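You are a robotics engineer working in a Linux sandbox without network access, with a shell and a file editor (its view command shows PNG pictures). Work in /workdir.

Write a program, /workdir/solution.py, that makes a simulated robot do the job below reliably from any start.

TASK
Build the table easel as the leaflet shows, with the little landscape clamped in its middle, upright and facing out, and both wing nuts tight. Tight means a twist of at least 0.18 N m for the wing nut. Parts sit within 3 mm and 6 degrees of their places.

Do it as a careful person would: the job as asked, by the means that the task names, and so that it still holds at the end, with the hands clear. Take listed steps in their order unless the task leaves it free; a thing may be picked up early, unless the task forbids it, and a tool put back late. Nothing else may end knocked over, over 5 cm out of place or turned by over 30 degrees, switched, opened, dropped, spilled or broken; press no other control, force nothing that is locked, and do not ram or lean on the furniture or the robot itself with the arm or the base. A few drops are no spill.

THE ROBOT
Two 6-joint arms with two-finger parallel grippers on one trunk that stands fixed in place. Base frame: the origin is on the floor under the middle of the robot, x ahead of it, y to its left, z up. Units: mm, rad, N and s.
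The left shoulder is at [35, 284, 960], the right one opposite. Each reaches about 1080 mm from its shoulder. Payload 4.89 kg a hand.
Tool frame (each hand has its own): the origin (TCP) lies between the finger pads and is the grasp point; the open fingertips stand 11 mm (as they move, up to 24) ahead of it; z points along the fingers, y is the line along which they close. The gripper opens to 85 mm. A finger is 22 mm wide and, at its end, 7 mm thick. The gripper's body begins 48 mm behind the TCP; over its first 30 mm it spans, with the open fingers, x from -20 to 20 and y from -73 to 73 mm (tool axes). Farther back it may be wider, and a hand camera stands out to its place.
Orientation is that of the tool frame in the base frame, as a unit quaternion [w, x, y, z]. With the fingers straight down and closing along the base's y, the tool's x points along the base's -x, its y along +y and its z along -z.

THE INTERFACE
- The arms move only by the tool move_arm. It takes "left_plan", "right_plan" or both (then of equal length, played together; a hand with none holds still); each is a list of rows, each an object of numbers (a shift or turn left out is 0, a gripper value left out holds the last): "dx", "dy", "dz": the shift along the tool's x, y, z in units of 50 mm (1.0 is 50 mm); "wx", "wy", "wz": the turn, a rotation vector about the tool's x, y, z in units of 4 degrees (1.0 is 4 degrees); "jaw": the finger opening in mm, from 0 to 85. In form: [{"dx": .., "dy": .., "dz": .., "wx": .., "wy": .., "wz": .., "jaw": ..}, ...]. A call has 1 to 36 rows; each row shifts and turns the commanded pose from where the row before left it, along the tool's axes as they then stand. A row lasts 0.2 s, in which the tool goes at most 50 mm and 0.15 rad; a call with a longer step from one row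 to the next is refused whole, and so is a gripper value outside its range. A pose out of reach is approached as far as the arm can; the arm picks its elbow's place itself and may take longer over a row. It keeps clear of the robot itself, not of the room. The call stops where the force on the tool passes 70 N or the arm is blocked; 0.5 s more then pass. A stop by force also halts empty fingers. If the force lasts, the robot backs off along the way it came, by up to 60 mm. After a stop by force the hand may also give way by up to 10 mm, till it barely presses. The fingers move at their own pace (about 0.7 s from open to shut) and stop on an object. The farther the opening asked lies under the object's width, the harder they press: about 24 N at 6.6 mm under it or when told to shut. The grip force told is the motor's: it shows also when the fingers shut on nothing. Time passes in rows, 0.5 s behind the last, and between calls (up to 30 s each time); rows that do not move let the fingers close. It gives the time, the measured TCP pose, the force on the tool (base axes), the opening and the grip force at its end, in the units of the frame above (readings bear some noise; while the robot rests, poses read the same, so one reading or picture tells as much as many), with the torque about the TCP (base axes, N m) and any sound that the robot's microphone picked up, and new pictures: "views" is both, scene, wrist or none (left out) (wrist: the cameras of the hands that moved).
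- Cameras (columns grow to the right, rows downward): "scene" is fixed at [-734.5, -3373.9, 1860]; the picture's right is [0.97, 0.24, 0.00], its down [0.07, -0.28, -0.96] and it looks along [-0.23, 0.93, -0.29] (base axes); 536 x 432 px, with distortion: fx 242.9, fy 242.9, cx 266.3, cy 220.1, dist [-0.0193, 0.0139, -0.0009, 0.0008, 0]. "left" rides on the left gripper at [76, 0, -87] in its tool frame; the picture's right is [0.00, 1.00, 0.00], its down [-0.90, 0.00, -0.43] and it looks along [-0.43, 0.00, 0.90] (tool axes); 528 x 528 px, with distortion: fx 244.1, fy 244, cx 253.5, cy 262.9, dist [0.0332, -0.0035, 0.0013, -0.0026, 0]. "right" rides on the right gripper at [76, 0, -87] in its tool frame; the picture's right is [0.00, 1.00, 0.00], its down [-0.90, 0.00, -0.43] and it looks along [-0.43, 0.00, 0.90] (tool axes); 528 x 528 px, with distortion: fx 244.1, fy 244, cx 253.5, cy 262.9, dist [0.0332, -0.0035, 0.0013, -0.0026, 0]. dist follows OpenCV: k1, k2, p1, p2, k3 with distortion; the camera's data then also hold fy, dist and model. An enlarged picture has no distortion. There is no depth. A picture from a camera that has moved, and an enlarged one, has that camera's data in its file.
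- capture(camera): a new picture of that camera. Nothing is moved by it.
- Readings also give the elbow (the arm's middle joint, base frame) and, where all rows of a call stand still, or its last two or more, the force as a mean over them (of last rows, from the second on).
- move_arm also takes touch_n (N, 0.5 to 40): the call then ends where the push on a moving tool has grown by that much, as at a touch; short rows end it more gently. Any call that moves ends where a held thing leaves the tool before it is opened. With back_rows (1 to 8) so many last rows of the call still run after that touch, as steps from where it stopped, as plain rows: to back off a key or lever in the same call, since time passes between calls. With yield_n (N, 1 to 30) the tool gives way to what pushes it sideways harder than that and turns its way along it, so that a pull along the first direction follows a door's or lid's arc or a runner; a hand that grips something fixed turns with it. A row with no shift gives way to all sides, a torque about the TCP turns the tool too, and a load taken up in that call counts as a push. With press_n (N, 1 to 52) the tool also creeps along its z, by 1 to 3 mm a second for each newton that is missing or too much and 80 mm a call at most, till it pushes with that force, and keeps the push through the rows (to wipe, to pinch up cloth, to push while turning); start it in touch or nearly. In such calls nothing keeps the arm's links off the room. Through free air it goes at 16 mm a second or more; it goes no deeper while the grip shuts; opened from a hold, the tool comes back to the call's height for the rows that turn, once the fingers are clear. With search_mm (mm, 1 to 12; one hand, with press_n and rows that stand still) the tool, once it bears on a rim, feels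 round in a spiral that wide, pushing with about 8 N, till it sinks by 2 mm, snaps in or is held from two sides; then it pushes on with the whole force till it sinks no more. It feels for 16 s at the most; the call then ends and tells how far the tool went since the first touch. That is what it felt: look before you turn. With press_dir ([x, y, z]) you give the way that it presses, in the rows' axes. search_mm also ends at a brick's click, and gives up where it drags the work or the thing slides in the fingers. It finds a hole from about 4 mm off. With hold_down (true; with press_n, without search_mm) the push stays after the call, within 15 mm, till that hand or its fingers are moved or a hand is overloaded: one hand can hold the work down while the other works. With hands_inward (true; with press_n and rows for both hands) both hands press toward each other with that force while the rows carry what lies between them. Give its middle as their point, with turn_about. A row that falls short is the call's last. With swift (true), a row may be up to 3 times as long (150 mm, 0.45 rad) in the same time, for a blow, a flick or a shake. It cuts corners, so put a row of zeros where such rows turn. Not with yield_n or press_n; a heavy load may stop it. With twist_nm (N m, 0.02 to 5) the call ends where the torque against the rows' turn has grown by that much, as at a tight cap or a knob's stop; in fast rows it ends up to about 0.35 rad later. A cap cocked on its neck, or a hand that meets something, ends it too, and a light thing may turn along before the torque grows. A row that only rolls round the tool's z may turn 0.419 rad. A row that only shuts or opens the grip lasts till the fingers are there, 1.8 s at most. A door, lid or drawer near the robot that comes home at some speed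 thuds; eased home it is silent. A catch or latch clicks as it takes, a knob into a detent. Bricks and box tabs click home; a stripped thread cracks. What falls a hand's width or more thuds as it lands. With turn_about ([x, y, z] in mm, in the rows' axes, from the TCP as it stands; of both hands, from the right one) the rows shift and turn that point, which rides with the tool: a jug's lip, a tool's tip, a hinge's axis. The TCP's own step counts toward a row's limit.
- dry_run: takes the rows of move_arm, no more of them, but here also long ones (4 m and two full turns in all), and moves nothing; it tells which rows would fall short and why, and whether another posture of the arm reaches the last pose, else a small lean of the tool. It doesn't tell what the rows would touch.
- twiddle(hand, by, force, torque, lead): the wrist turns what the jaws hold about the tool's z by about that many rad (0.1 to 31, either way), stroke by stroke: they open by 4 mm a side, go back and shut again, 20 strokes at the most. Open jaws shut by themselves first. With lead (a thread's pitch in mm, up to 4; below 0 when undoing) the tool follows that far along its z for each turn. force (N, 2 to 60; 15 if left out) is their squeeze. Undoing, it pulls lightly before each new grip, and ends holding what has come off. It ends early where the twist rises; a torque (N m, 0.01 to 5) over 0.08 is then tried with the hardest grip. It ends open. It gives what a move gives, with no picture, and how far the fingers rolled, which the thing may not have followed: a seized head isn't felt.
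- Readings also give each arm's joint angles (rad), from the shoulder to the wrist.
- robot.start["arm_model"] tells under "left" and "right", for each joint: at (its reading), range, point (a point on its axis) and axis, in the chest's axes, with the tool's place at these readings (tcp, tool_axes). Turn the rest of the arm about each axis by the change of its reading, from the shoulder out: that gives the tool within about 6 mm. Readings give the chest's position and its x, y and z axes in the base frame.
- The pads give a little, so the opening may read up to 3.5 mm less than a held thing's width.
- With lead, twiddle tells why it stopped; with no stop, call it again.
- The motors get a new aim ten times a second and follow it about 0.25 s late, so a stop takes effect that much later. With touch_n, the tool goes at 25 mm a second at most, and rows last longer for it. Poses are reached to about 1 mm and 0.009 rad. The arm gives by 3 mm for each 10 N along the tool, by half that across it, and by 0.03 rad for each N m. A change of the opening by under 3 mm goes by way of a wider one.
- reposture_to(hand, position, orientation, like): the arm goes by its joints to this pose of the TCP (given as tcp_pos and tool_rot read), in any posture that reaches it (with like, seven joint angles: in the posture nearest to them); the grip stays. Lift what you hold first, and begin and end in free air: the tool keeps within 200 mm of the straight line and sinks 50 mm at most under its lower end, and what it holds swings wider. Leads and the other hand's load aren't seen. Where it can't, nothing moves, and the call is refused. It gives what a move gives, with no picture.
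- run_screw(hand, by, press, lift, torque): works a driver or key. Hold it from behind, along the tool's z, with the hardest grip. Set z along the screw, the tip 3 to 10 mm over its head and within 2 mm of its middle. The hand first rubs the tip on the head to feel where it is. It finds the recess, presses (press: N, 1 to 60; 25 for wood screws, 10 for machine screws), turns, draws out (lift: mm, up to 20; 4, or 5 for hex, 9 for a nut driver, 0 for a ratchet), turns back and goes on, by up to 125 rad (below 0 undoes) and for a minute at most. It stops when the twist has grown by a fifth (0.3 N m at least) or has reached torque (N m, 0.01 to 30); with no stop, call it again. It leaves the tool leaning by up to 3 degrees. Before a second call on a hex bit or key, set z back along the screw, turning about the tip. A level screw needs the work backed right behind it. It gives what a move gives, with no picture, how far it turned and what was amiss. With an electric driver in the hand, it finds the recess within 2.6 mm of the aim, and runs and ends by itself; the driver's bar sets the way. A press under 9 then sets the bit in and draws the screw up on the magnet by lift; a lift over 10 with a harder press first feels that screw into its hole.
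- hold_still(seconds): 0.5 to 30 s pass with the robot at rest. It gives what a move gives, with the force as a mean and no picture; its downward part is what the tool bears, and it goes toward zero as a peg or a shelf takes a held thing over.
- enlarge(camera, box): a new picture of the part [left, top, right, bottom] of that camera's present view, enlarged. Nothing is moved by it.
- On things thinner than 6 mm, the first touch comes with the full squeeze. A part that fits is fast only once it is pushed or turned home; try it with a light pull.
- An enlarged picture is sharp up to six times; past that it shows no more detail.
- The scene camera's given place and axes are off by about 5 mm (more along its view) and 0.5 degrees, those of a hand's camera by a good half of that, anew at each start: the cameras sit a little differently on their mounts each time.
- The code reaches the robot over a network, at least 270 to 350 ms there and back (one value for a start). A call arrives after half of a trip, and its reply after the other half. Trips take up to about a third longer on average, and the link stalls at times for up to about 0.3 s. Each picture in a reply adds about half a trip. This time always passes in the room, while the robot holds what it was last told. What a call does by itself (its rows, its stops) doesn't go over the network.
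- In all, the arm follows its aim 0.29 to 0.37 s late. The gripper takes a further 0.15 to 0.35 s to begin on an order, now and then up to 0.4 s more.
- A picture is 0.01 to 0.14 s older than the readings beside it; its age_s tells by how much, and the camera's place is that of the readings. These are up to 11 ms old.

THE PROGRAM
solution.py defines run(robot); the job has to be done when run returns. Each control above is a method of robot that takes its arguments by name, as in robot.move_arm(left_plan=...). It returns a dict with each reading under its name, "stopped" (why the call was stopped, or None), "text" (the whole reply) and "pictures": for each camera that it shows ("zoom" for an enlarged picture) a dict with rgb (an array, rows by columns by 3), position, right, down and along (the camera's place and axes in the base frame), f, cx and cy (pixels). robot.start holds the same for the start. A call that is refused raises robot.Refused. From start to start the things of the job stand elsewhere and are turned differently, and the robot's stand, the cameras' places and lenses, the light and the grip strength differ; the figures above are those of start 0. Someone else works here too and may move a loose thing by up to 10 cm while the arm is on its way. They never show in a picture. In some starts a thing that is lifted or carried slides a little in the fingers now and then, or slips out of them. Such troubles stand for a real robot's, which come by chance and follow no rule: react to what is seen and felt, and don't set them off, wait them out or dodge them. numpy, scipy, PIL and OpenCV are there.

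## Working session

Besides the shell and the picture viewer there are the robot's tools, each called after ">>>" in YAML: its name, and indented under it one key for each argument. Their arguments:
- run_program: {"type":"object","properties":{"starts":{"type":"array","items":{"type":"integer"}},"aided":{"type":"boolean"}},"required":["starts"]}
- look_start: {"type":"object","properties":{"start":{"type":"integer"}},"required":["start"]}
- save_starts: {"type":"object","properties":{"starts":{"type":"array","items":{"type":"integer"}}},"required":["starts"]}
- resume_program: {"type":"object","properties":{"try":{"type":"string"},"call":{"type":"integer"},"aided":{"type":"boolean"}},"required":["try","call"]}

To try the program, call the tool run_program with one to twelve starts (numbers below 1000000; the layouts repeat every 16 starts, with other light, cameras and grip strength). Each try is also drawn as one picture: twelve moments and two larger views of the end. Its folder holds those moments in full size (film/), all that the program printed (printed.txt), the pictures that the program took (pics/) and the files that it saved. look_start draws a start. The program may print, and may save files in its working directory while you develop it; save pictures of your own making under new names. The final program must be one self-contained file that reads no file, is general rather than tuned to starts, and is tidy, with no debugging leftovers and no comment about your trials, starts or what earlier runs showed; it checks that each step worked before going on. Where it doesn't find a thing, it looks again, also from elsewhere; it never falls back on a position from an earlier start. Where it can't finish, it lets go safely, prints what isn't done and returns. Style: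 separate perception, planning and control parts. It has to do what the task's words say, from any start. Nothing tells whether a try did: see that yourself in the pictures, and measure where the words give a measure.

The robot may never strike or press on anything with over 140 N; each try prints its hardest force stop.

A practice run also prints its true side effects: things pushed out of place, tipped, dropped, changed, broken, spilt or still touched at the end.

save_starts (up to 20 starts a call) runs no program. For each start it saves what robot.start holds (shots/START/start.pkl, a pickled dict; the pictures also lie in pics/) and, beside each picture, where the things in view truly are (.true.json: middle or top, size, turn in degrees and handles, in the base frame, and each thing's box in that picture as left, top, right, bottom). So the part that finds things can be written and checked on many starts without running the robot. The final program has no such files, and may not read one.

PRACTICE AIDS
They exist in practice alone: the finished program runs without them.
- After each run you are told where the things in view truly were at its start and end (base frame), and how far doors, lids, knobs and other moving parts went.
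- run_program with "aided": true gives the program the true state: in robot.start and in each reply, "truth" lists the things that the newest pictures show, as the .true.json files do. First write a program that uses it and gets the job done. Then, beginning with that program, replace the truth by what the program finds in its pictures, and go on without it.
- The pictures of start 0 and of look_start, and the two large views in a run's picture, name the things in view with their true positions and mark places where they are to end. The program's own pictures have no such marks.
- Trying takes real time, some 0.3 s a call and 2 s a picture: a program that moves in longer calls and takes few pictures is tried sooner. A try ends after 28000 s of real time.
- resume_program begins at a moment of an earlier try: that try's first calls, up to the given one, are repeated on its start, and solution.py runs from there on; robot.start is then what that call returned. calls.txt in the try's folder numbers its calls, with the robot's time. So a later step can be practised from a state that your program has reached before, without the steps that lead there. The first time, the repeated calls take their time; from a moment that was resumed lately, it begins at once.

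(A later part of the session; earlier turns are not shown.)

```bash
cd /workdir && cat src/d_scene.py src/e_planning.py
```

```text
# ======================================================================================
# Perception, part 3: what is known of the things on the table.
# ======================================================================================

class Thing:
    """A part or other thing; its pose is None while it is lost or in a hand."""

    def __init__(self, kind):
        self.kind, self.shape = kind, SHAPES[kind]
        self.pose = None
        self.seat = None
        self.rest = RESTS[kind][0]

    @property
    def corners(self):
        return apply(self.pose, self.shape.corners)

    @property
    def middle(self):
        return (self.corners.min(axis=0) + self.corners.max(axis=0)) / 2


def upright_frame(shape, pose):
    """In the shape's frame: a frame under its middle with the axes of the robot's base."""
    corners = apply(pose, shape.corners)
    return inv(pose) @ shift(*corners.mean(axis=0)[:2], corners[:, 2].min())


def sliding(shape, pose, distance, angle, height=0.0):
    """The freedom of a thing that may have slid and turned on the table."""
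    return freedom_in(upright_frame(shape, pose), (distance, distance, height), (0, 0, angle))


def best_views(shape, pose, views, blockers, count=4):
    """The views that show most of a shape, largest."""
    def worth(view):
        edges = Edges(shape, pose, view, blockers)
        return np.linalg.norm(edges.pull, axis=1).sum()
    return sorted(views, key=worth, reverse=True)[:count] if len(views) > count else views


class Scene:
    """The table, the things on it, and the room that they leave."""

    CLUTTER_HEIGHT = 115.0
    LIKE, SURE = 0.62, 0.86    # likenesses that tell a thing, and that it has not toppled
    MARKS = {"upright": (brassy, 0.25, box_corners((-1, 1), (-1, 1), (250, 256, 262))),
             "nut": (brassy, 0.25, np.vstack([circle((0, 0, 10.8), 5.5, 6), box_corners((-13, 13), (0,), (12, 15))])),
             "canvas": (painted, 0.25, box_corners((-60, -20, 20, 60), (-8.2,), (40, 70, 100))),
             "leaflet": (papery, 0.7, np.array([(x, 0.362 * z - 97, z) for x in range(-190, 200, 38)
                                                for z in (15, 90, 165, 240)]))}

    def __init__(self, headroom, elbowroom):
        self.headroom = headroom    # the height under which all counts as taken until the table is surveyed
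        self.elbowroom = elbowroom  # and how far an arm may reach until the leaflet has shown where the wall is
        self.table = None
        self.clutter = self.patch = None
        self.uneven = []            # points of the table where a part would not lie flat
        self.holder_empty = False
        kinds = "base canvas holder leaflet ledge clamp rail upright upright nut nut".split()
        self.things = [Thing(kind) for kind in kinds]
        self.base, self.canvas, self.holder, self.leaflet = self.things[:4]

    def of_kind(self, kind):
        return [thing for thing in self.things if thing.kind == kind]

    def placed(self, but=()):
        return [thing for thing in self.things if thing.pose is not None and thing not in but]

    def easel(self):
        return [self.base] + [thing for thing in self.things if thing.seat is not None]

    def move_easel(self, pose):
        """Note a new pose of the base; the mounted parts go along."""
        motion = pose @ inv(self.base.pose)
        for part in self.easel():
            part.pose = motion @ part.pose

    def face_from_leaflet(self):
        """The base is the same both ways round: call the side away from the leaflet its front."""
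        if self.base.pose[:3, 1] @ self.leaflet.pose[:3, 1] < 0:
            self.base.pose = self.base.pose @ turn("z", 180)

    def open_seats(self, kind):
        taken = [thing.seat[:3, 3] for thing in self.of_kind(kind) if thing.seat is not None]
        return [seat for seat in SEATS[kind] if not any(np.allclose(seat[:3, 3], spot) for spot in taken)]

    def seat_pose(self, kind, seat, spot):
        """Where a seat is, going by the parts that bear it, and of the two studs by that nearer to the spot."""
        if kind == "upright":
            return self.base.pose @ seat
        if kind == "canvas":
            ledge = self.of_kind("ledge")[0]
            pose = ledge.pose @ inv(ledge.seat) @ seat
            return pose @ shift(x=-(inv(self.base.pose) @ pose)[0, 3])
        if kind == "nut":
            holes = apply(self.of_kind("rail")[0].pose, box_corners((-POST_X, POST_X), (0,), (RAIL_TOP,)))
            pose = self.base.pose @ seat
            pose[:2, 3] = min(holes, key=lambda hole: np.linalg.norm(hole - pose[:3, 3]))[:2]
            return pose
        posts = sorted(self.of_kind("upright"), key=lambda post: post.seat[0, 3])
        tips = [apply(post.pose, (0, 0, STUD_TIP)) for post in posts]
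        across = self.of_kind("clamp")[0].pose[:3, 0] if kind == "rail" else tips[1] - tips[0]
        frame = shift(*np.mean(tips, axis=0)) @ turn("z", math.atan2(across[1], across[0]) / DEG) @ shift(z=-STUD_Z)
        if kind == "rail":
            near = np.argmin([np.linalg.norm(tip - spot) for tip in tips])
            frame[:3, 3] += tips[near] - apply(frame, (posts[near].seat[0, 3], 0, STUD_Z))
        return frame @ seat

    def blockers(self, *but):
        return [(thing.shape, thing.pose) for thing in self.placed(but)]

    def gaps(self, spheres, ignore=()):
        """Each sphere's clearance."""
        points = spheres[..., :3].reshape(-1, 3)
        gaps = points[:, 2] - (self.table if self.clutter is not None else self.headroom)
        if "table" in ignore:
            gaps += 1000
        for thing in self.placed(ignore):
            local = apply(inv(thing.pose), points)
            near = (np.maximum(thing.shape.low - local, local - thing.shape.high) < 90).all(axis=1)
            for solid in thing.shape.solids if near.any() else ():
                gaps[near] = np.minimum(gaps[near], solid.clearance(local[near]))
            if thing is self.leaflet:
                gaps = np.minimum(gaps, 110 - local[:, 1])
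        if self.clutter is not None:
            above = points[:, 2] - self.table - self.CLUTTER_HEIGHT
            low = above < 90
            beside = self.clutter.query(points[low, :2], distance_upper_bound=90)[0]
            gaps[low] = np.minimum(gaps[low], np.hypot(np.maximum(above[low], 0), beside) - 2)
        return gaps.reshape(spheres.shape[:-1]) - spheres[..., 3]

    def mark_ground(self):
        """Note the patch of the table that the things have shown to be there."""
        corners = np.vstack([thing.corners for thing in self.placed([self.leaflet])])[:, :2]
        self.patch = ConvexHull(corners).equations

    def overhang(self, points):
        """How far each point lies outside the patch."""
        return (points[..., :2] @ self.patch[:, :2].T + self.patch[:, 2]).max(axis=-1)

    def supports(self, thing, poses):
        """At which of these poses the middle half of a thing lies over the patch."""
        core = (thing.shape.corners + thing.shape.corners.mean(axis=0)) / 2
        return self.overhang(np.einsum("nij,kj->nki", poses[:, :3, :3], core) + poses[:, None, :3, 3]).max(axis=1) < 0

    def spots(self, thing):
        """Points of the patch with some room around them for a thing."""
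        points = Ground(self.base.middle, 500, 22.0).level(self.table).reshape(-1, 3)
        points = points[self.overhang(points) < -10]
        for spot in self.uneven:
            points = points[np.linalg.norm(points - spot, axis=1) > 70]
        return points[self.gaps(np.c_[points + 10 * UP, 0 * points[:, 0]], [thing, "table"]) > 20]

    def map_clutter(self, views):
        ground = Ground(self.base.middle, 640, 4.0)
        patches = vivid_patches(views, ground, self.table, self.blockers())
        self.clutter = cKDTree(np.vstack([patches, ground.xy[0, 0] - 1e4]))

    def is_taken(self, thing, pose):
        """Whether the thing, at this pose, would lie in another."""
        points = apply(pose, thing.shape.points[::5] * 0.8 + thing.shape.corners.mean(axis=0) * 0.2)
        inside = np.zeros(len(points), bool)
        for other in self.placed([thing, self.holder]):
            for solid in other.shape.solids:
                inside |= solid.clearance(apply(inv(other.pose), points)) < 2.0
        return inside.mean() > 0.12

    def likeness(self, thing, pose, views):
        """How well the views bear out the thing at a pose, from 0 to 1: by its edges, and its colour if it tells."""
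        blockers = self.blockers(thing)
        score = agreement(thing.shape, pose, best_views(thing.shape, pose, views, blockers), blockers)
        if thing is self.leaflet:
            score = min(1.0, 1.6 * score)
        if thing.kind in self.MARKS:
            test, full, points = self.MARKS[thing.kind]
            opaque = [(thing.shape, pose)] if thing in (self.canvas, self.leaflet) else []
            share = colour_share(test, pose, points, views, blockers + opaque)
            score *= 0.8 if share is None else 0.5 + 0.5 * ramp(share, 0.4 * full, full)
        return score

    def places(self, thing, rest, views, centre, radius):
        blockers = self.blockers(thing)
        if thing is self.leaflet:
            return leaflet_places(views, Ground(centre, radius + 100, 4.0), self.table, 4, blockers)
        if thing.kind == "nut":
            places = nut_places(views, Ground(centre, radius), self.table, 7, blockers)
            yaws = (0,) if lean(rest) < 45 else (-30, 0, 30, 150, 180, 210)
            return [place @ turn("z", yaw) for place in places for yaw in yaws]
        yaws = np.arange(0, 360 if thing.kind in ONE_SIDED else 180, 2.5)
        places = outline_places(thing.shape, rest, yaws, views, Ground(centre, radius), self.table, 7)
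        return places + [place @ turn("z", 180) for place in places if thing.kind in ONE_SIDED]

    def fit_resting(self, thing, guess, views):
        """The pose near a guess at which the views show a thing that rests on the table."""
        distance, angle = {"nut": (3, 8), "leaflet": (10, 1.5)}.get(thing.kind, (3, 1.5))
        blockers = self.blockers(thing)
        return fit_pose(thing.shape, guess, best_views(thing.shape, guess, views, blockers),
                        sliding(thing.shape, guess, distance, angle), blockers)

    def candidates(self, thing, views, centre, radius, rests=None):
        """Poses on the table at which the views may show a thing, as (likeness, pose), best first."""
        if rests is None:
            rests = [shift(z=HOLDER_FLOOR)] if thing is self.canvas and not self.holder_empty else RESTS[thing.kind]
        guesses = [place @ rest for rest in rests for place in self.places(thing, rest, views, centre, radius)]
        poses = [self.fit_resting(thing, guess, views) for guess in guesses if not self.is_taken(thing, guess)]
        return sorted(((self.likeness(thing, pose, views), pose) for pose in poses), key=first, reverse=True)

    def suspects(self, thing, views, centre, radius):
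        """The best candidate at each place for a thing that may have toppled, as (likeness, pose), best first.

        A toppled bar shows fewer edges, and so fits the views more easily: it has to fit by a margin.
        """
        found = self.candidates(thing, views, centre, radius)
        if not found or found[0][0] < self.SURE:
            margin = 0.0 if thing.kind == "nut" else 0.1
            found += [(likeness - margin, pose) for likeness, pose
                      in self.candidates(thing, views, centre, radius, TOPPLED[thing.kind])]
        best, middles = [], []
        for likeness, pose in sorted(found, key=first, reverse=True):
            middle = apply(pose, thing.shape.corners.mean(axis=0))
            if not self.is_taken(thing, pose) and all(np.linalg.norm(middle - other) > 30 for other in middles):
                best.append((likeness, pose))
                middles.append(middle)
        return best

    def find(self, things, views, centre, radius):
        """Look for the lost ones of these things. Returns those that are still lost."""
        for kind in dict.fromkeys(thing.kind for thing in things if thing.pose is None):
            lost = [thing for thing in things if thing.kind == kind and thing.pose is None]
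            for likeness, pose in self.candidates(lost[0], views, centre, radius):
                if lost and likeness > self.LIKE and not self.is_taken(lost[0], pose):
                    self.put(lost.pop(0), pose)
        return [thing for thing in things if thing.pose is None]

    def put(self, thing, pose):
        """Note where a loose thing lies. The canvas's holder is under it until it is first taken out."""
        thing.pose = pose
        thing.rest = nearest_rest(thing.kind, pose)
        if thing is self.canvas and not self.holder_empty:
            self.holder.pose = raised(pose, -HOLDER_FLOOR)


# ======================================================================================
# Planning, part 1: the arms' kinematics, clearances and routes.
# ======================================================================================

POINTING_DOWN = np.diag([1.0, -1.0, -1.0, 1.0])


def chain(a, b, count, radius):
    """Spheres (x, y, z, radius) from a to b, for one pair of points or a batch of them."""
    a, b = np.asarray(a, float), np.asarray(b, float)
    centres = np.stack([a + (b - a) * k for k in np.linspace(0, 1, count)], axis=-2)
    return np.concatenate([centres, np.full(centres.shape[:-1] + (1,), float(radius))], axis=-1)


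@functools.lru_cache(maxsize=64)
def hand_spheres(opening):
    """The gripper and its camera as spheres in the tool frame."""
    tip, pad = fingertip_reach(opening), opening / 2
    spheres = [chain((0, 0, -120), (0, 0, -180), 4, 41), chain((0, -20, -67), (0, 20, -67), 3, 21),
               chain((0, -20, -90), (0, 20, -90), 3, 26), chain((-46, 0, -95), (-46, 0, -110), 2, 17),
               chain((82, 0, -100), (82, 0, -100), 1, 22), chain((45, 0, -117), (62, 0, -109), 2, 11)]
    for side in (-1, 1):
        spheres.append(chain((-7.5, side * (pad + 3.5), tip - 3.7), (7.5, side * (pad + 3.5), tip - 3.7), 4, 3.7))
        for x in (-1, 1):
            spheres += [chain((5 * x, side * (pad + 7), tip - 15), (5 * x, side * (pad + 7), tip - 35), 3, 7),
                        chain((6 * x, side * (pad + 23), tip - 47), (6 * x, side * 58, tip - 98), 5, 10),
                        chain((11 * x, side * (pad + 9), tip - 45), (11 * x, side * 15, -75), 3, 9)]
    return np.vstack(spheres)


@functools.lru_cache(maxsize=None)
def shape_spheres(shape):
    """Points all over a part, as spheres of no size."""
    points = np.vstack([shape.corners, shape.points])
    _, picked = np.unique(np.rint(points / 14), axis=0, return_index=True)
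    return np.c_[points[picked], np.zeros(len(picked))]


def carried(poses, spheres):
    """Spheres given in a moving frame, at each of its poses."""
    centres = np.einsum("nij,kj->nki", poses[:, :3, :3], spheres[:, :3]) + poses[:, None, :3, 3]
    return np.concatenate([centres, np.broadcast_to(spheres[:, 3:], centres.shape[:2] + (1,))], axis=2)


def sphere_gaps(a, b):
    """For each step, the least gap between two sets of spheres."""
    p, q = a[..., :3], b[..., :3].swapaxes(1, 2)
    squares = (p * p).sum(axis=2, keepdims=True) + (q * q).sum(axis=1, keepdims=True) - 2 * p @ q
    return ((np.sqrt(np.abs(squares)) - b[:, None, :, 3]).min(axis=2) - a[..., 3]).min(axis=1)


class Kinematics:
    """One six-joint arm, in the posture with its elbow up and its wrist outward."""

    def __init__(self, model, chest):
        points, axes = np.array(model["point"]) + chest, np.array(model["axis"])
        across = axes[1]
        self.foot, self.side = points[0], np.sign(axes[0][2])
        self.upper = np.linalg.norm(np.cross(points[3] - points[1], across))
        self.fore = np.linalg.norm(np.cross(points[4] - points[3], across))
        self.offset = abs((points[5] - points[0]) @ across)
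        self.link = abs((points[6] - points[5]) @ axes[5])
        self.hand = abs((np.array(model["tcp"]) + chest - points[5]) @ axes[6])
        self.limits = np.delete(np.array(model["range"]), 2, axis=0) + (0.04, -0.04)
        self.limits[2] = 0.22, 2.76
        self.limits[4] = 0.45, 2.48

    def forward(self, joints):
        """Tool poses and the spheres of the links, for a batch of joint angles."""
        q = np.atleast_2d(joints).T[:, :, None]
        out = np.hstack([np.cos(q[0]), np.sin(self.side * q[0]), 0 * q[0]])
        inward = self.side * np.cross(UP, out)
        elbow = self.foot + self.upper * (np.sin(q[1]) * out + np.cos(q[1]) * UP)
        start = elbow + self.fore * (np.sin(q[1] + q[2]) * out + np.cos(q[1] + q[2]) * UP)
        pitch = q[1] + q[2] - q[3]
        link = np.cos(pitch) * out - np.sin(pitch) * UP
        z = -(np.cos(pitch) * UP + np.sin(pitch) * out) * np.sin(q[4]) + inward * np.cos(q[4])
        x = -link * np.cos(q[5]) - np.cross(z, link) * np.sin(self.side * q[5])
        second = start + self.offset * inward
        third = second + self.link * link
        poses = np.tile(np.eye(4), (len(z), 1, 1))
        poses[:, :3] = np.stack([x, np.cross(z, x), z, third + self.hand * z], axis=2)
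        foot = self.foot + 0 * out
        trunk = np.hstack([chain(foot - 130 * UP, foot, 3, 68),
                           chain(foot + 138 * inward, elbow + 138 * inward, 7, 60),
                           chain(elbow, elbow + 70 * inward, 2, 62)])
        wrist = np.hstack([chain(start - 15 * inward, second, 4, 46), chain(second - 20 * link, third, 4, 46),
                           chain(third - 20 * z, third + 35 * z, 2, 45)])
        return poses, trunk, chain(elbow, start, 9, 46), wrist

    def tool(self, joints):
        return self.forward(joints)[0][0]

    def spheres(self, joints):
        """The whole arm, roughly, with its hand and camera."""
        poses, *links = self.forward(joints)
        hand = np.vstack([chain((0, 0, -20), (0, 0, -140), 3, 70), (82, 0, -100, 25)])
        return np.vstack([link[0] for link in links] + [carried(poses, hand)[0]])

    def solve(self, pose):
        """The joint angles for a tool pose, or None where it is out of reach."""
        x, z = pose[:3, 0], pose[:3, 2]
        third = pose[:3, 3] - self.hand * z - self.foot
        radius = math.hypot(third[0], third[1])
        if radius < self.offset + 25:
            return None
        bearing = math.atan2(third[1], third[0]) - self.side * math.asin(self.offset / radius)
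        out = np.array([math.cos(bearing), math.sin(bearing), 0.0])
        swing = math.acos(np.clip(self.side * (out[0] * z[1] - out[1] * z[0]), -1, 1))
        pitch = math.atan2(-z @ out, -z[2])
        link = math.cos(pitch) * out - math.sin(pitch) * UP
        ahead, high = (third - self.link * link) @ out, (third - self.link * link)[2]
        bend = (ahead ** 2 + high ** 2 - self.upper ** 2 - self.fore ** 2) / (2 * self.upper * self.fore)
        if abs(bend) > 1:
            return None
        elbow = math.acos(bend)
        shoulder = math.atan2(ahead, high) - math.atan2(self.fore * math.sin(elbow), self.upper + self.fore * bend)
        roll = self.side * math.atan2(pose[:3, 1] @ link, -x @ link)
        joints = np.array([self.side * bearing, shoulder, elbow, shoulder + elbow - pitch, swing, roll])
        return joints if ((joints >= self.limits[:, 0]) & (joints <= self.limits[:, 1])).all() else None

    def trace(self, poses):
        """Joint angles for a row of close tool poses, as far as the arm can follow them."""
        joints = []
        for pose in poses:
            solved = self.solve(pose)
            if solved is None or joints and np.abs(solved - joints[-1]).max() > 0.5:
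                break
            joints.append(solved)
        return np.array(joints)


def between(a, b, step, angle):
    """Poses from a to b, both included, at most a step (mm) and an angle (degrees) apart."""
    twist = pose_twist(inv(a) @ b)
    count = max(1, math.ceil(np.linalg.norm(twist[:3]) / step), math.ceil(np.linalg.norm(twist[3:]) / DEG / angle))
    return [a @ twist_pose(twist * k / count) for k in range(count + 1)]


def through(poses, step, angle):
    """Poses along straight moves through these poses."""
    return poses[:1] + [pose for a, b in zip(poses, poses[1:]) for pose in between(a, b, step, angle)[1:]]


class Planner:
    """Clearances and routes for one arm, among the things of the scene and the other arm."""

    STAND = Solid(box_corners((-140, 160), (-530, 530), (745, 797)))
    MAST = chain((-40, 0, 820), (-40, 0, 1560), 12, 60)
    MARGIN = 22.0
    FOLDED = (-0.2, 1.6, 1.4, math.pi / 2)
    PARKED = np.array([-0.5, -0.3, 1.1, 0.8, math.pi / 2, 0.0])
    SWEEP = np.array([1, 1, 0.6, 0.5, 0.4, 0.2])    # about how far the hand goes with each joint, in m

    def __init__(self, hand, other, scene):
        self.hand, self.other, self.scene = hand, other, scene
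        self.arm = hand.arm

    def clearance(self, joints, opening, load=None, ignore=(), other_aside=False):
        """The least gap at each set of joint angles. The load is a (shape, pose in the hand) pair."""
        poses, trunk, forearm, wrist = self.arm.forward(joints)
        hand = carried(poses, hand_spheres(opening))
        if load is not None:
            hand = np.hstack([hand, carried(poses @ load[1], shape_spheres(load[0]))])
        moving = np.hstack([hand, wrist, forearm])
        whole = np.hstack([moving, trunk[:, 3:]])
        other = self.other.arm.spheres(self.PARKED if other_aside else self.other.joints)
        reach = (np.linalg.norm(moving[..., :2] - self.arm.foot[:2], axis=2) + moving[..., 3]).max(axis=1)
        return np.min([self.scene.gaps(moving, ignore).min(axis=1),
                       (self.scene.elbowroom if self.scene.leaflet.pose is None else math.inf) - reach,
                       (self.STAND.clearance(moving[..., :3]) - moving[..., 3]).min(axis=1) - 8,
                       (self.STAND.clearance(forearm[..., :3]) - forearm[..., 3]).min(axis=1) - 36,
                       sphere_gaps(whole, self.MAST[None]),
                       sphere_gaps(whole, other[None]) - 35,
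                       sphere_gaps(hand, np.hstack([trunk, forearm[:, :-1]])) - 30,
                       sphere_gaps(wrist, trunk) - 20], axis=0)

    def lowest(self, joints, opening):
        """The height of the lowest point of the hand and wrist."""
        poses, _, _, wrist = self.arm.forward(joints)
        spheres = np.hstack([carried(poses, hand_spheres(opening)), wrist])
        return (spheres[..., 2] - spheres[..., 3]).min()

    def exits(self, pose, room):
        """Ways out from a tool pose that close in on nothing, as (length, joint angles), shortest first.

        They lead back along the fingers or not, then up, and inward too where the reach demands it.
        """
        inward = unit((self.arm.foot - pose[:3, 3]) * (1, 1, 0))
        exits = {}
        for back, share in itertools.product((0, 72), (0.0, 0.3, 0.8)):
            corner = pose @ shift(z=-back)
            path = [pose @ shift(z=-step) for step in range(0, back, 12)]
            path += [shift(*(height * (UP + share * inward))) @ corner for height in range(0, 372, 12)]
            joints = self.arm.trace(path)
            if len(joints):
                gaps = room(joints)
                clear = np.logical_and.accumulate(gaps >= min(gaps[0] - 2.0, self.MARGIN)).sum()
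                for steps in (0, 4, 9, 15, 22, 30):
                    if back // 12 + steps < clear:
                        exits.setdefault(back + 12 * steps, joints[:back // 12 + steps + 1])
        return sorted(exits.items(), key=first)

    def route(self, goal, opening, load=None):
        """Joint angles along a clear way from where the arm is to a tool pose, or None."""
        room = functools.partial(self.clearance, opening=opening, load=load)
        starts = self.exits(self.hand.aim, room) or [(0, self.hand.joints[None])]
        ends = self.exits(goal, room)
        for (_, out), (_, back) in sorted(itertools.product(starts, ends), key=lambda pair: pair[0][0] + pair[1][0]):
            way = self.extended(out, back[-1], room)
            if way is not None:
                return np.vstack([way, back[-2::-1]])
        return self.detour([way for _, way in starts], [way for _, way in ends], room) if ends else None

    def extended(self, way, joints, room):
        """A way, led on to these joint angles, or None if that is not passable."""
        link = np.linspace(way[-1], joints, 2 + int(np.abs((joints - way[-1]) * self.SWEEP).max() / 0.02))
        return np.vstack([way[:-1], link]) if self.passable(link, room) else None

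    def detour(self, starts, ends, room):
        """A route by way of scattered postures, the nearest first: ways grow from both ends till two meet."""
        random = np.random.default_rng(0)
        a, b = starts[0][0], ends[0][0]
        folded = np.r_[(a[0] + b[0]) / 2, self.FOLDED, (a[5] + b[5]) / 2]
        stops = random.dirichlet((0.6, 0.6, 0.6), 700) @ np.array([a, b, folded]) + random.normal(0, 0.25, (700, 6))
        stops = np.clip(stops, *self.arm.limits.T)
        level = self.arm.forward(np.vstack([a, b, stops]))[0][:, 2, 2]
        stops = stops[level[2:] < level[:2].max() + 0.2]
        stops = stops[room(stops) > self.MARGIN + 10]
        for stop in sorted(stops, key=lambda stop: self.apart(a, stop) + self.apart(stop, b))[::2]:
            grown = []
            for ways in starts, ends:
                nearest = sorted(ways, key=lambda way: self.apart(way[-1], stop))[:2]
                way = next((way for way in (self.extended(way, stop, room) for way in nearest) if way is not None), None)
                if way is not None:
                    ways.append(way)
                    grown.append(way)
            if len(grown) == 2:
                return self.shortened(np.vstack([grown[0], grown[1][-2::-1]]), room)
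        return None

    def shortened(self, way, room):
        """A way with its needless bends cut off."""
        for share in (0.1, 0.25, 0.4, 0.55):
            start = int(share * len(way))
            for end in range(int(0.9 * len(way)), start + 4, -max(3, len(way) // 8)):
                cut = self.extended(way[:start + 1], way[end], room)
                if cut is not None:
                    way = np.vstack([cut, way[end + 1:]])
                    break
        return way

    def passable(self, joints, room):
        """Whether a way keeps the margin. Near its ends it may have less, but must not close in."""
        points = self.arm.forward(joints)[0][:, :3, 3]
        needed = np.full(len(joints), self.MARGIN)
        for point, gap in zip(points[[0, -1]], room(joints[[0, -1]])):
            needed = np.minimum(needed, gap - 2.0 + 0.15 * np.maximum(np.linalg.norm(points - point, axis=1) - 40, 0))
        return all((room(joints[k::4]) >= needed[k::4]).all() for k in (0, 2, 1, 3) if k < len(joints))

    def view_pose(self, target, bearing, slant, distance):
        """A tool pose whose camera sees the target from this bearing, slanted from the vertical."""
        frame = turn("z", bearing) @ POINTING_DOWN @ turn("y", -max(0.0, slant - 20))
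        way = apply(turn("z", bearing) @ turn("y", slant), UP)
        return shift(*(target + distance * way - apply(frame, self.hand.mount.camera[:3, 3]))) @ frame

    def view_poses(self, target, distances, slants, bearings=range(0, 360, 30)):
        """The clear ones of these view poses, as (tool pose, joint angles)."""
        poses = [self.view_pose(target, *spot) for spot in itertools.product(bearings, slants, distances)]
        solved = [(pose, q) for pose, q in ((pose, self.arm.solve(pose)) for pose in poses) if q is not None]
        if not solved:
            return []
        gaps = self.clearance([q for _, q in solved], 85.0, other_aside=True)
        return [pair for pair, gap in zip(solved, gaps) if gap > self.MARGIN]

    def apart(self, a, b):
        """A measure of how far the arm has to move between two sets of joint angles."""
        return float(np.abs(a - b) @ self.SWEEP)

    def travel(self, joints):
        return self.apart(self.hand.joints, joints)
```

```bash
cd /workdir && cat src/f_grips.py src/g_control.py
```

```text
# ======================================================================================
# Planning, part 2: grips, and which hand takes a part where.
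# ======================================================================================

Grip = collections.namedtuple("Grip", "pose width opening cost mounts")
Carry = collections.namedtuple("Carry", "cost planner grip goal seat")
Flip = collections.namedtuple("Flip", "rest grips release")

STANDOFF = 45.0    # how far back along its fingers a hand stands before and after a grip
LIFT = 40.0        # how far a part is lifted straight up before it is carried

# How high over its seat each part must be to be clear of the easel, and from where it leaves that in view.
ENTRY = {"upright": BASE_TOP - MORTISE_FLOOR, "ledge": STUD_Z - LEDGE_Z, "canvas": LEDGE_TOP - GROOVE_FLOOR,
         "clamp": STUD_Z - SEATS["clamp"][0][2, 3], "rail": STUD_Z - RAIL_Z, "nut": STUD_Z - RAIL_Z - RAIL_TOP}
VIEWPOINT = {"ledge": (0, -60, 14), "canvas": (0, -28, 12), "clamp": (0, -42, 14), "rail": (0, -24, 14), "nut": (0, 0, 36)}
SLIDERS = ("ledge", "clamp")    # the parts that go down over the uprights' shoulders
STROKE = 300       # degrees through which a hand must be free to roll over a nut


def grips_from_above(frame, width, plays, offsets, tilts, cost=0.0, best_tilt=0, flips=(0, 180), mounts=True):
    """Grips that close along the frame's y, with the fingertips down to the frame's origin."""
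    grips = []
    for flip, tilt, offset, play in itertools.product(flips, tilts, offsets, plays):
        height = 6 * math.cos(tilt * DEG) + 10 * abs(math.sin(tilt * DEG))
        pose = (frame @ shift(offset, 0, height) @ turn("z", flip) @ POINTING_DOWN @ turn("y", tilt)
                @ shift(z=6 - fingertip_reach(width)))
        price = cost + abs(tilt - best_tilt) / 12 + abs(offset) / 15 + (plays[0] - play) / 10
        grips.append(Grip(pose, width, width + play, price, mounts))
    return grips


def upright_grips():
    """Slanted grips on a lying upright, with the camera toward its foot; the steepest near its top."""
    frame = shift(0, -5, 88) @ turn("x", -90) @ turn("z", 90)
    return (grips_from_above(frame, 20, (16, 8), (0, -25, -50), (45, 35, 25, 52), best_tilt=45, flips=(0,))
            + grips_from_above(frame, 20, (16, 8), (-94,), (58, 65), -3.0, best_tilt=45, flips=(0,)))


def nut_grips():
    """Grips on a nut's hub, roughly along its wings, and on the tips of its wings."""
    hub, tips = shift(z=1.8), shift(z=7) @ turn("z", 90)
    return (grips_from_above(hub, HUB, (16, 10), (0,), (0,))
            + grips_from_above(hub, HUB, (16, 10), (0,), (-12, 12, -25, 25), mounts=False)
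            + grips_from_above(tips, WINGSPAN, (14,), (0,), (0, -12, 12, -25, 25), 2.0, mounts=False))


GRIPS = {
    "upright": upright_grips(),
    "ledge": grips_from_above(shift(0, sum(LIP) / 2, GROOVE_FLOOR + 2), LIP[1] - LIP[0], (5.5,), (0, -5, 5), (0,))
    + grips_from_above(shift(z=5), 53, (14, 8), (0, -25, 25), (0, -20, 20, -40, 40), mounts=False),
    "canvas": grips_from_above(shift(z=CANVAS_TOP - 26), 16, (16,), (0, -20, 20, -40, 40), (0, -15, 15, -30, 30, -45, 45)),
    "clamp": grips_from_above(shift(z=5), 53, (14, 8), (0, -12, 12), (0, -12, 12, -30, 30)),
    "rail": grips_from_above(shift(z=2), 24, (16, 8), (0, -12, 12), (0, -15, 15, -30, 30)),
    "nut": nut_grips(),
}


def grabs(kind, rest):
    """Any grips on a part that lies low on the table. They serve only to bring it out of a tight place."""
    grips = []
    for yaw in range(0, 180, 30):
        lying = turn("z", yaw) @ rest
        length, width, height = np.ptp(apply(lying, SHAPES[kind].corners), axis=0)
        if max(width, height) < 60:
            offsets = (0,) if kind == "nut" else length * np.array([-0.38, -0.13, 0.13, 0.38])
            grips += grips_from_above(inv(lying) @ shift(z=1.8), width, (8,), offsets, (0, -25, 25, -50, 50), 5.0, mounts=False)
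    return grips


def leaning_grips(frame, width, offsets, slants):
    """Grips with the hand leaning toward the frame's -x, and its camera on either side."""
    return [grip for flip, sign in ((0, 1), (180, -1)) for grip in
            grips_from_above(frame, width, (9,), offsets, sign * np.array(slants), flips=(flip,), mounts=False)]


def nut_flips():
    """A toppled nut is pinched at its wing tips, and let go on its side or so that it falls onto its foot."""
    flips = []
    for rest, tilt in itertools.product(TOPPLED["nut"], (15, 28, 90)):
        release = resting("nut", turn("x", tilt - lean(rest)) @ rest)
        frame = inv(rest) @ shift(0, apply(rest, (0, 0, 14.5))[1], 0.3) @ turn("z", 90)
        grips = leaning_grips(frame, WINGSPAN - 1, (3,), (0, 12, 24, 35, 48, 60))
        if tilt < lean(rest) - 10:
            flips.append(Flip(rest, [grip for grip in grips if pose_slant(release @ grip.pose) < 66], raised(release, 2)))
    return flips


def bar_flips(kind):
    """A toppled bar is stood on its end, and from there laid down the right way up."""
    flips = []
    for rest, yaw in itertools.product(RESTS[kind] + TOPPLED[kind][:-2], (0, 180)):
        lying = turn("z", yaw) @ rest
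        on_end = resting(kind, turn("y", 90) @ lying)
        width = np.ptp(apply(lying, SHAPES[kind].corners)[:, 1])
        grips = leaning_grips(inv(lying) @ shift(z=3), width, (-20, -45), (30, 40, 50, 60))
        flips.append(Flip(on_end, grips, lying) if rest is RESTS[kind][0] else Flip(lying, grips, on_end))
    return flips


FLIPS = {"nut": nut_flips(), **{kind: bar_flips(kind) for kind in ("ledge", "clamp", "rail")}}


def flips_from(kind, pose):
    """The ways to turn a part on from this pose; none if it is the right way up."""
    return [flip for flip in FLIPS.get(kind, ()) if nearest_rest(kind, flip.rest) is nearest_rest(kind, pose)]


def corner_first(side, tilt, inset, depth):
    """An upright over its mortise, tilted (1 is the most) toward a side and away from the hand.

    The lowest corner of its foot lies by the inset within the mortise's walls, and by the depth under its rim.
    """
    return (shift(side * (10 - inset), inset - 7, ENTRY["upright"] - depth)
            @ turn("x", 11 * tilt) @ turn("y", 8 * tilt * side) @ shift(-10 * side, 7, 0))


def entry_stages(kind, seat):
    """A part's poses relative to its seat: where it is looked at, where it hovers, and on until it has entered.

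    An upright fits too closely to be aimed. One corner dips in as far as it goes and slides against the walls,
    and there the upright straightens.
    """
    if kind == "upright":
        stages = ((1, 3.5, -14), (1, 3.5, -2), (1, 3.5, 2.0),
                  (1, -1.7, 3.2), (0.45, -1.7, 4.0), (0.17, -1.3, 6.5), (0, -0.7, 12))
        return [corner_first(np.sign(seat[0, 3] * seat[0, 0]), *stage) for stage in stages]
    depth = STUD_TIP - SHOULDER + 11 if kind in SLIDERS else 6
    return [raised(shift(*VIEWPOINT[kind]), ENTRY[kind]), shift(z=ENTRY[kind] + 5), shift(z=ENTRY[kind] - depth)]


def turned_seats(kind, seat):
    """The poses of a part that come to the same thing in its seat."""
    yaws = {"upright": (0, 180), "rail": (0, 180), "nut": range(0, 360, 30)}.get(kind, (0,))
    return [seat @ turn("z", yaw) for yaw in yaws]


class Chooser:
    """Weighs the ways in which the hands could bring a part to its seat."""

    def __init__(self, scene, planners):
        self.scene, self.planners = scene, planners

    def path_cost(self, planner, poses, opening, ignore, load=None):
        """The cost of straight moves through these tool poses: less for more room and an easier posture."""
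        path = through(poses, 9.0, 4.0)
        joints = planner.arm.trace(path)
        if len(joints) < len(path):
            return math.inf
        room = planner.clearance(joints, opening, load, ignore + ["table"], other_aside=True).min()
        if room < 2.0 or planner.lowest(joints, opening) < self.scene.table - 0.5:
            return math.inf
        slack = np.minimum(joints - planner.arm.limits[:, 0], planner.arm.limits[:, 1] - joints).min()
        return 4 * ramp(room, 14.0, 2.0) ** 2 + 3 * ramp(slack, 0.25, 0.0)

    def pick_cost(self, planner, thing, pose, grip):
        """The cost of taking the thing up from a pose, or of setting it down there."""
        tool = pose @ grip.pose
        if planner.arm.solve(tool) is None or pose_slant(tool) > 67 or abs(tool[2, 1]) > 0.1:
            return math.inf
        ignore = [thing, self.scene.holder] if thing is self.scene.canvas else [thing]
        cost = self.path_cost(planner, [tool @ shift(z=-STANDOFF), tool], grip.opening, ignore)
        if cost < math.inf:
            cost += self.path_cost(planner, [tool, raised(tool, LIFT)], grip.width, ignore) / 3
        return cost + grip.cost

    def mount_cost(self, planner, thing, seat, grip):
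        """The cost of bringing the thing down into its seat and of letting go there."""
        goal = self.scene.base.pose @ seat
        tool = goal @ grip.pose
        if not grip.mounts or planner.arm.solve(tool) is None:
            return math.inf
        stages = entry_stages(thing.kind, seat)
        poses = [goal @ stage @ grip.pose for stage in stages[:2] + stages[-1:]] + [tool]
        if thing.kind == "nut":
            stroke = poses[:1] + [tool @ turn("z", angle) for angle in np.linspace(0, STROKE, 4)]
            return self.path_cost(planner, stroke, 60.0, [thing] + self.scene.easel())
        cost = self.path_cost(planner, poses, grip.width, [thing])
        if cost < math.inf:
            cost += self.retreat(planner, thing, tool, grip.opening)[0] / 2
        return cost

    def retreat(self, planner, thing, tool, opening):
        """The cost and the end of an open hand's way off a thing: back along its fingers, or else straight up."""
        back, up = tool @ shift(z=-STANDOFF), raised(tool, STANDOFF)
        cost = self.path_cost(planner, [tool, back], opening, [thing])
        return (cost, back) if cost < math.inf else (self.path_cost(planner, [tool, up], opening, [thing]) + 2, up)

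    def hand_cost(self, planner):
        return 0.0 if planner.hand.calibrated else 3.0

    def mountings(self, thing, seat, holds=None):
        """For each (planner, grip) pair that can mount the thing, its cheapest way."""
        ways = []
        for planner, grip in holds or itertools.product(self.planners, GRIPS[thing.kind]):
            cost, turned = min(((self.mount_cost(planner, thing, turned, grip), turned)
                                for turned in turned_seats(thing.kind, seat)), key=first)
            if cost < math.inf:
                ways.append(Carry(cost + self.hand_cost(planner), planner, grip, None, turned))
        return ways

    def best_pick(self, thing, pose, ways, bound=math.inf):
        """The cheapest of these ways for a thing at a pose, if one costs less than the bound. Or None."""
        best = None
        for way in sorted(ways, key=lambda way: way.cost + way.grip.cost):
            if way.cost + way.grip.cost >= bound:
                break
            cost = way.cost + self.pick_cost(way.planner, thing, pose, way.grip)
            if cost < bound:
                best, bound = way._replace(cost=cost), cost
        return best

    def free_places(self, thing, rest, count):
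        """Poses on the table that leave room around the thing, as unlike each other as can be."""
        scene, points = self.scene, shape_spheres(thing.shape)[::2]
        turns = np.array([turn("z", yaw) @ rest for yaw in range(0, 360, 10)])
        places = np.vstack([shift(*spot) @ turns for spot in scene.spots(thing)])
        places = places[scene.supports(thing, places)]
        rooms = np.concatenate([scene.gaps(carried(some, points), [thing, "table"]).min(axis=1)
                                for some in np.array_split(places, 1 + len(places) // 500)])
        places, rooms = places[rooms > 14], np.minimum(rooms[rooms > 14], 45)
        marks = carried(places, np.c_[np.eye(3) * 120, np.zeros(3)]).reshape(-1, 12)
        chosen, apart = [], np.full(len(places), 1e4)
        while len(chosen) < min(count, len(places)):
            chosen.append(np.argmax(apart * rooms))
            apart = np.minimum(apart, np.linalg.norm(marks - marks[chosen[-1]], axis=1))
        return list(places[chosen])

    def relay(self, thing, ways, picks, release):
        """A move of the thing, by one of the picks, to a free place from where one of the ways leads on. Or None."""
        drops = [pick._replace(cost=pick.cost - pick.grip.cost) for pick in picks]
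        best = None
        for place in self.free_places(thing, release, 70) if picks else ():
            risk = max(self.scene.overhang(apply(place, thing.shape.corners)).max(), 0) / 8
            bound = best.cost - risk if best else math.inf
            onward = self.best_pick(thing, settled(thing.kind, place, self.scene.table), ways, bound - picks[0].cost)
            way = onward and self.best_pick(thing, place, drops, bound - onward.cost)
            if way:
                best = way._replace(cost=way.cost + onward.cost + risk, goal=place)
        return best

    def picks(self, thing, grips):
        """The cheapest few ways to take a thing up."""
        picks = [Carry(self.pick_cost(planner, thing, thing.pose, grip) + self.hand_cost(planner), planner, grip, None, None)
                 for planner, grip in itertools.product(self.planners, grips)]
        return sorted((pick for pick in picks if pick.cost < math.inf), key=first)[:8]

    def righting(self, thing, ways):
        """The cheapest carry that turns a toppled thing the right way up, or halfway there. Or None."""
        carries = [self.relay(thing, self.sequels(thing.kind, flip.release, ways), self.picks(thing, flip.grips), flip.release)
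                   for flip in flips_from(thing.kind, thing.pose)]
        return min(filter(None, carries), key=first, default=None)

    def sequels(self, kind, release, ways):
        """What can follow when a part is let go so: a flip, or else these ways into a seat or a move on the table."""
        flips = flips_from(kind, release)
        grips = [grip for flip in flips for grip in flip.grips] or GRIPS[kind]
        return [Carry(8.0, planner, grip, None, None) for planner in self.planners for grip in grips] + ([] if flips else ways)

    def choose(self, thing, ways):
        """The next carry of a thing, or None."""
        carry = self.righting(thing, ways) if flips_from(thing.kind, thing.pose) else self.forwarding(thing, ways)
        return carry or self.relay(thing, self.sequels(thing.kind, thing.rest, ways),
                                   self.picks(thing, grabs(thing.kind, thing.rest)), thing.rest)

    def forwarding(self, thing, ways):
        """The cheapest carry of a thing: into a seat by one of these ways, or else to a better place. Or None."""
        direct = self.best_pick(thing, thing.pose, ways)
        if ways and (direct is None or direct.cost > min(way.cost + way.grip.cost for way in ways) + 8):
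            relay = self.relay(thing, ways, self.picks(thing, GRIPS[thing.kind]), thing.rest)
            if relay and (direct is None or relay.cost + 4 < direct.cost):
                return relay
        return direct

    def next_carry(self, kind):
        """Which loose part of a kind to take next and how, so that all of them get mounted most easily."""
        loose = [thing for thing in self.scene.of_kind(kind) if thing.seat is None]
        ways = [self.mountings(loose[0], seat) for seat in self.scene.open_seats(kind)]
        plans = [[(thing, self.choose(thing, way)) for thing, way in zip(order, ways)]
                 for order in itertools.permutations(loose)]

        def cost(step):
            return 100.0 if step[1] is None else step[1].cost + 4 * (step[1].seat is None)

        return min(min(plans, key=lambda plan: sum(map(cost, plan))), key=cost)

    def onward(self, planner, may_mount):
        """Where to take the thing that a hand holds: into a seat, or else onto the table. Or None."""
        thing, grip = planner.hand.load, planner.hand.hold
        seats = self.scene.open_seats(thing.kind)
        ways = [way for seat in seats if may_mount for way in self.mountings(thing, seat, [(planner, grip)])]
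        if ways:
            return min(ways, key=first)
        ways = [way for seat in seats for way in self.mountings(thing, seat)]
        relay = self.relay(thing, ways, [Carry(0.0, planner, grip, None, None)], thing.rest)
        drops = (Carry(self.pick_cost(planner, thing, place, grip), planner, grip, place, None)
                 for place in self.free_places(thing, thing.rest, 150))
        return relay or next((drop for drop in drops if drop.cost < math.inf), None)


# ======================================================================================
# Control, part 1: one hand's moves, grip and camera.
# ======================================================================================

class Trouble(Exception):
    """A step did not work out."""


class NoWay(Trouble):
    """An arm has no clear way to where it is wanted."""


class Slipped(Trouble):
    """A part has slipped out of the fingers."""


class Askew(Trouble):
    """A part is no longer held as it was gripped."""


class Hand:
    """One arm with its gripper and camera, and its latest readings."""

    def __init__(self, robot, side):
        self.robot, self.side = robot, side
        start = robot.start
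        model = start["arm_model"][side]
        self.arm = Kinematics(model, np.array(start["chest position"]))
        self.take_readings(start)
        self.aim, self.doubt = self.tool, 0.0
        self.mount = Mount(pose_from_axes(model["tool_axes"], self.tool[:3, 3]), start["pictures"][side])
        self.calibrated = False
        self.load = self.hold = None    # the part in the hand, and the grip on it as it now is

    @property
    def held(self):
        """The load's pose in the tool frame."""
        return inv(self.hold.pose)

    def take_readings(self, reply):
        def reading(name):
            return np.array(reply[f"{self.side}_{name}"], float)

        w, x, y, z = reading("tool_rot")
        self.tool = shift(*reading("tcp_pos"))
        self.tool[:3, :3] = Rotation.from_quat([x, y, z, w]).as_matrix()
        self.joints = np.delete(reading("joint angles"), 2)
        self.opening = float(reading("finger_gap"))
        self.force = reading("mean force" if f"{self.side}_mean force" in reply else "ft_force")
        self.torque = reading("ft_torque")
        self.stopped = reply["stopped"]

    def follow(self, poses, jaw=None, **options):
        """Take the tool through the poses, one row each. Returns whether it got to the end."""
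        for start in range(0, len(poses), 36):
            path = [self.aim] + poses[start:start + 36]
            steps = np.array([pose_twist(inv(a) @ b) for a, b in zip(path, path[1:])])
            rows = [dict(zip(("dx", "dy", "dz", "wx", "wy", "wz"), row))
                    for row in (steps / np.repeat([50, 4 * DEG], 3)).round(6).tolist()]
            if jaw is not None and start == 0:
                rows[0]["jaw"] = float(jaw)
            self.take_readings(self.robot.move_arm(**{f"{self.side}_plan": rows}, **options))
            self.update_aim(path, np.abs(steps[:, :3]).sum() + 200 * np.abs(steps[:, 3:]).sum())
            if self.load:
                self.check_hold()
            if self.stopped:
                return False
        return True

    def check_hold(self):
        if self.opening < 1.5 or self.stopped_by("left the tool"):
            raise Slipped(f"the {self.load.kind} slipped out of the fingers")
        if abs(self.opening - self.hold.width) > 4.0:
            self.hold = self.hold._replace(width=self.opening, mounts=False)
            raise Askew(f"the {self.load.kind} turned in the fingers")

    def update_aim(self, path, length):
        """Keep track of the commanded pose. Each move lands a little off it, so weigh the readings in."""
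        if not self.stopped and gap_between(path[-1], self.tool)[0] > 7 + 0.4 * np.linalg.norm(self.force):
            self.stopped = "short of its aim"
        if self.stopped and self.stopped_by("as was asked"):
            fine = [pose for a, b in zip(path, path[1:]) for pose in between(a, b, 0.25, 0.1)]
            self.aim = min(fine, key=lambda pose: np.dot(gap_between(pose, self.tool), (1, 2)))
            self.doubt += 0.5
        elif self.stopped:
            self.aim, self.doubt = self.tool, 4.0
        elif length > 1e-3:
            self.aim = path[-1]
            self.doubt += 0.03 + (length / 200) ** 2
            if np.linalg.norm(self.force) < 3.0:
                gain = self.doubt / (self.doubt + 1)
                self.aim = self.aim @ twist_pose(gain * pose_twist(inv(self.aim) @ self.tool))
                self.doubt = gain

    def stopped_by(self, words):
        return words in (self.stopped or "")

    def line(self, goal, step=30.0, angle=6.0, **options):
        """A straight move, by at most a step (mm) and an angle (degrees) in each row."""
        return self.follow(between(self.aim, goal, step, angle)[1:], **options)

    def travel(self, joints, step, jaw=None):
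        """Follow a route of joint angles, starting and ending softly."""
        poses = self.arm.forward(joints)[0]
        steps = np.array([gap_between(a, b) for a, b in zip(poses, poses[1:])]) / (step, step / 6)
        rows = np.r_[0, np.cumsum(steps.max(axis=1) + 1e-6)]
        count = math.ceil(rows[-1]) + 2
        pace = np.minimum(1.0, np.minimum(np.arange(count) + 1, count - np.arange(count)) / 2.0)
        marks = np.cumsum(pace) / pace.sum() * rows[-1]
        even = np.stack([np.interp(marks, rows, angles) for angles in joints.T], axis=1)
        return self.follow(list(self.arm.forward(even)[0]), jaw)

    def feel(self, goal, force, step):
        """Move straight toward the goal until the push grows by the force. Returns how far it is still off."""
        way = unit(goal[:3, 3] - self.tool[:3, 3])
        self.line(goal, step, touch_n=force)
        return float((goal[:3, 3] - self.tool[:3, 3]) @ way)

    def grip(self, opening):
        self.follow([self.aim], jaw=opening)
        return self.opening

    def rest(self, seconds=0.6):
        """Stand still and take the mean force."""
        self.take_readings(self.robot.hold_still(seconds=seconds))
        return self.force

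    def picture(self):
        return self.view(self.robot.capture(camera=self.side)["pictures"][self.side])

    def close_up(self, points, border=8.0):
        """An enlarged picture that holds these points (base frame), with a border (mm) around them."""
        local = apply(inv(self.tool @ self.mount.camera), points)
        pixels = project(self.mount.lens, local)
        size = np.array(self.mount.lens["rgb"].shape[1::-1]) - 1.0
        border *= self.mount.lens["f"] / max(np.median(local[:, 2]), 50.0)
        low, high = np.clip(pixels.min(axis=0) - border, 0, size), np.clip(pixels.max(axis=0) + border, 0, size)
        half = np.clip((high - low).max(), size.min() / 5, size.min()) / 2
        middle = np.clip((low + high) / 2, half, size - half)
        box = np.rint(np.r_[middle - half, middle + half]).astype(int).tolist()
        return self.view(self.robot.enlarge(camera=self.side, box=box)["pictures"]["zoom"])

    def view(self, picture):
        """A picture as a view. It also tells where the tool has come to rest."""
        view = View(picture, self.mount, self.opening)
        self.tool = view.tool
        return view


class Rig:
    """Both arms in the scene. One works at a time, while the other is parked."""

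    def __init__(self, robot):
        hands = [Hand(robot, side) for side in ("left", "right")]
        self.centre = np.mean([hand.tool[:3, 3] for hand in hands], axis=0)
        nearest = min(np.linalg.norm((self.centre - hand.arm.foot)[:2]) for hand in hands)
        self.scene = Scene(self.centre[2] - 25, nearest + 330)
        self.planners = [Planner(hand, other, self.scene) for hand, other in (hands, hands[::-1])]
        self.parked = []

    def surveyor(self):
        """The planner of the arm that is nearer to the work."""
        return min(self.planners, key=lambda planner: np.linalg.norm(planner.arm.foot - self.centre))

    def park(self, planner):
        if planner not in self.parked:
            self.follow_route(planner, planner.arm.tool(planner.PARKED))
            self.parked.append(planner)

    def go(self, planner, goal, jaw=None):
        """Take a hand to a tool pose through free air."""
        self.park(next(other for other in self.planners if other is not planner))
        self.parked = [other for other in self.parked if other is not planner]
        self.follow_route(planner, goal, jaw)

    def follow_route(self, planner, goal, jaw=None):
        hand = planner.hand
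        load = hand.load and (hand.load.shape, hand.held)
        route = planner.route(goal, round(max(hand.opening, jaw or 0)), load)
        if route is None:
            raise NoWay(f"the {hand.side} arm finds no clear way")
        if not hand.travel(route, 28.0 if load else 36.0, jaw):
            if not hand.stopped_by("left the tool"):
                raise NoWay(f"the {hand.side} arm was {hand.stopped}")
            self.follow_route(planner, goal, jaw)
```

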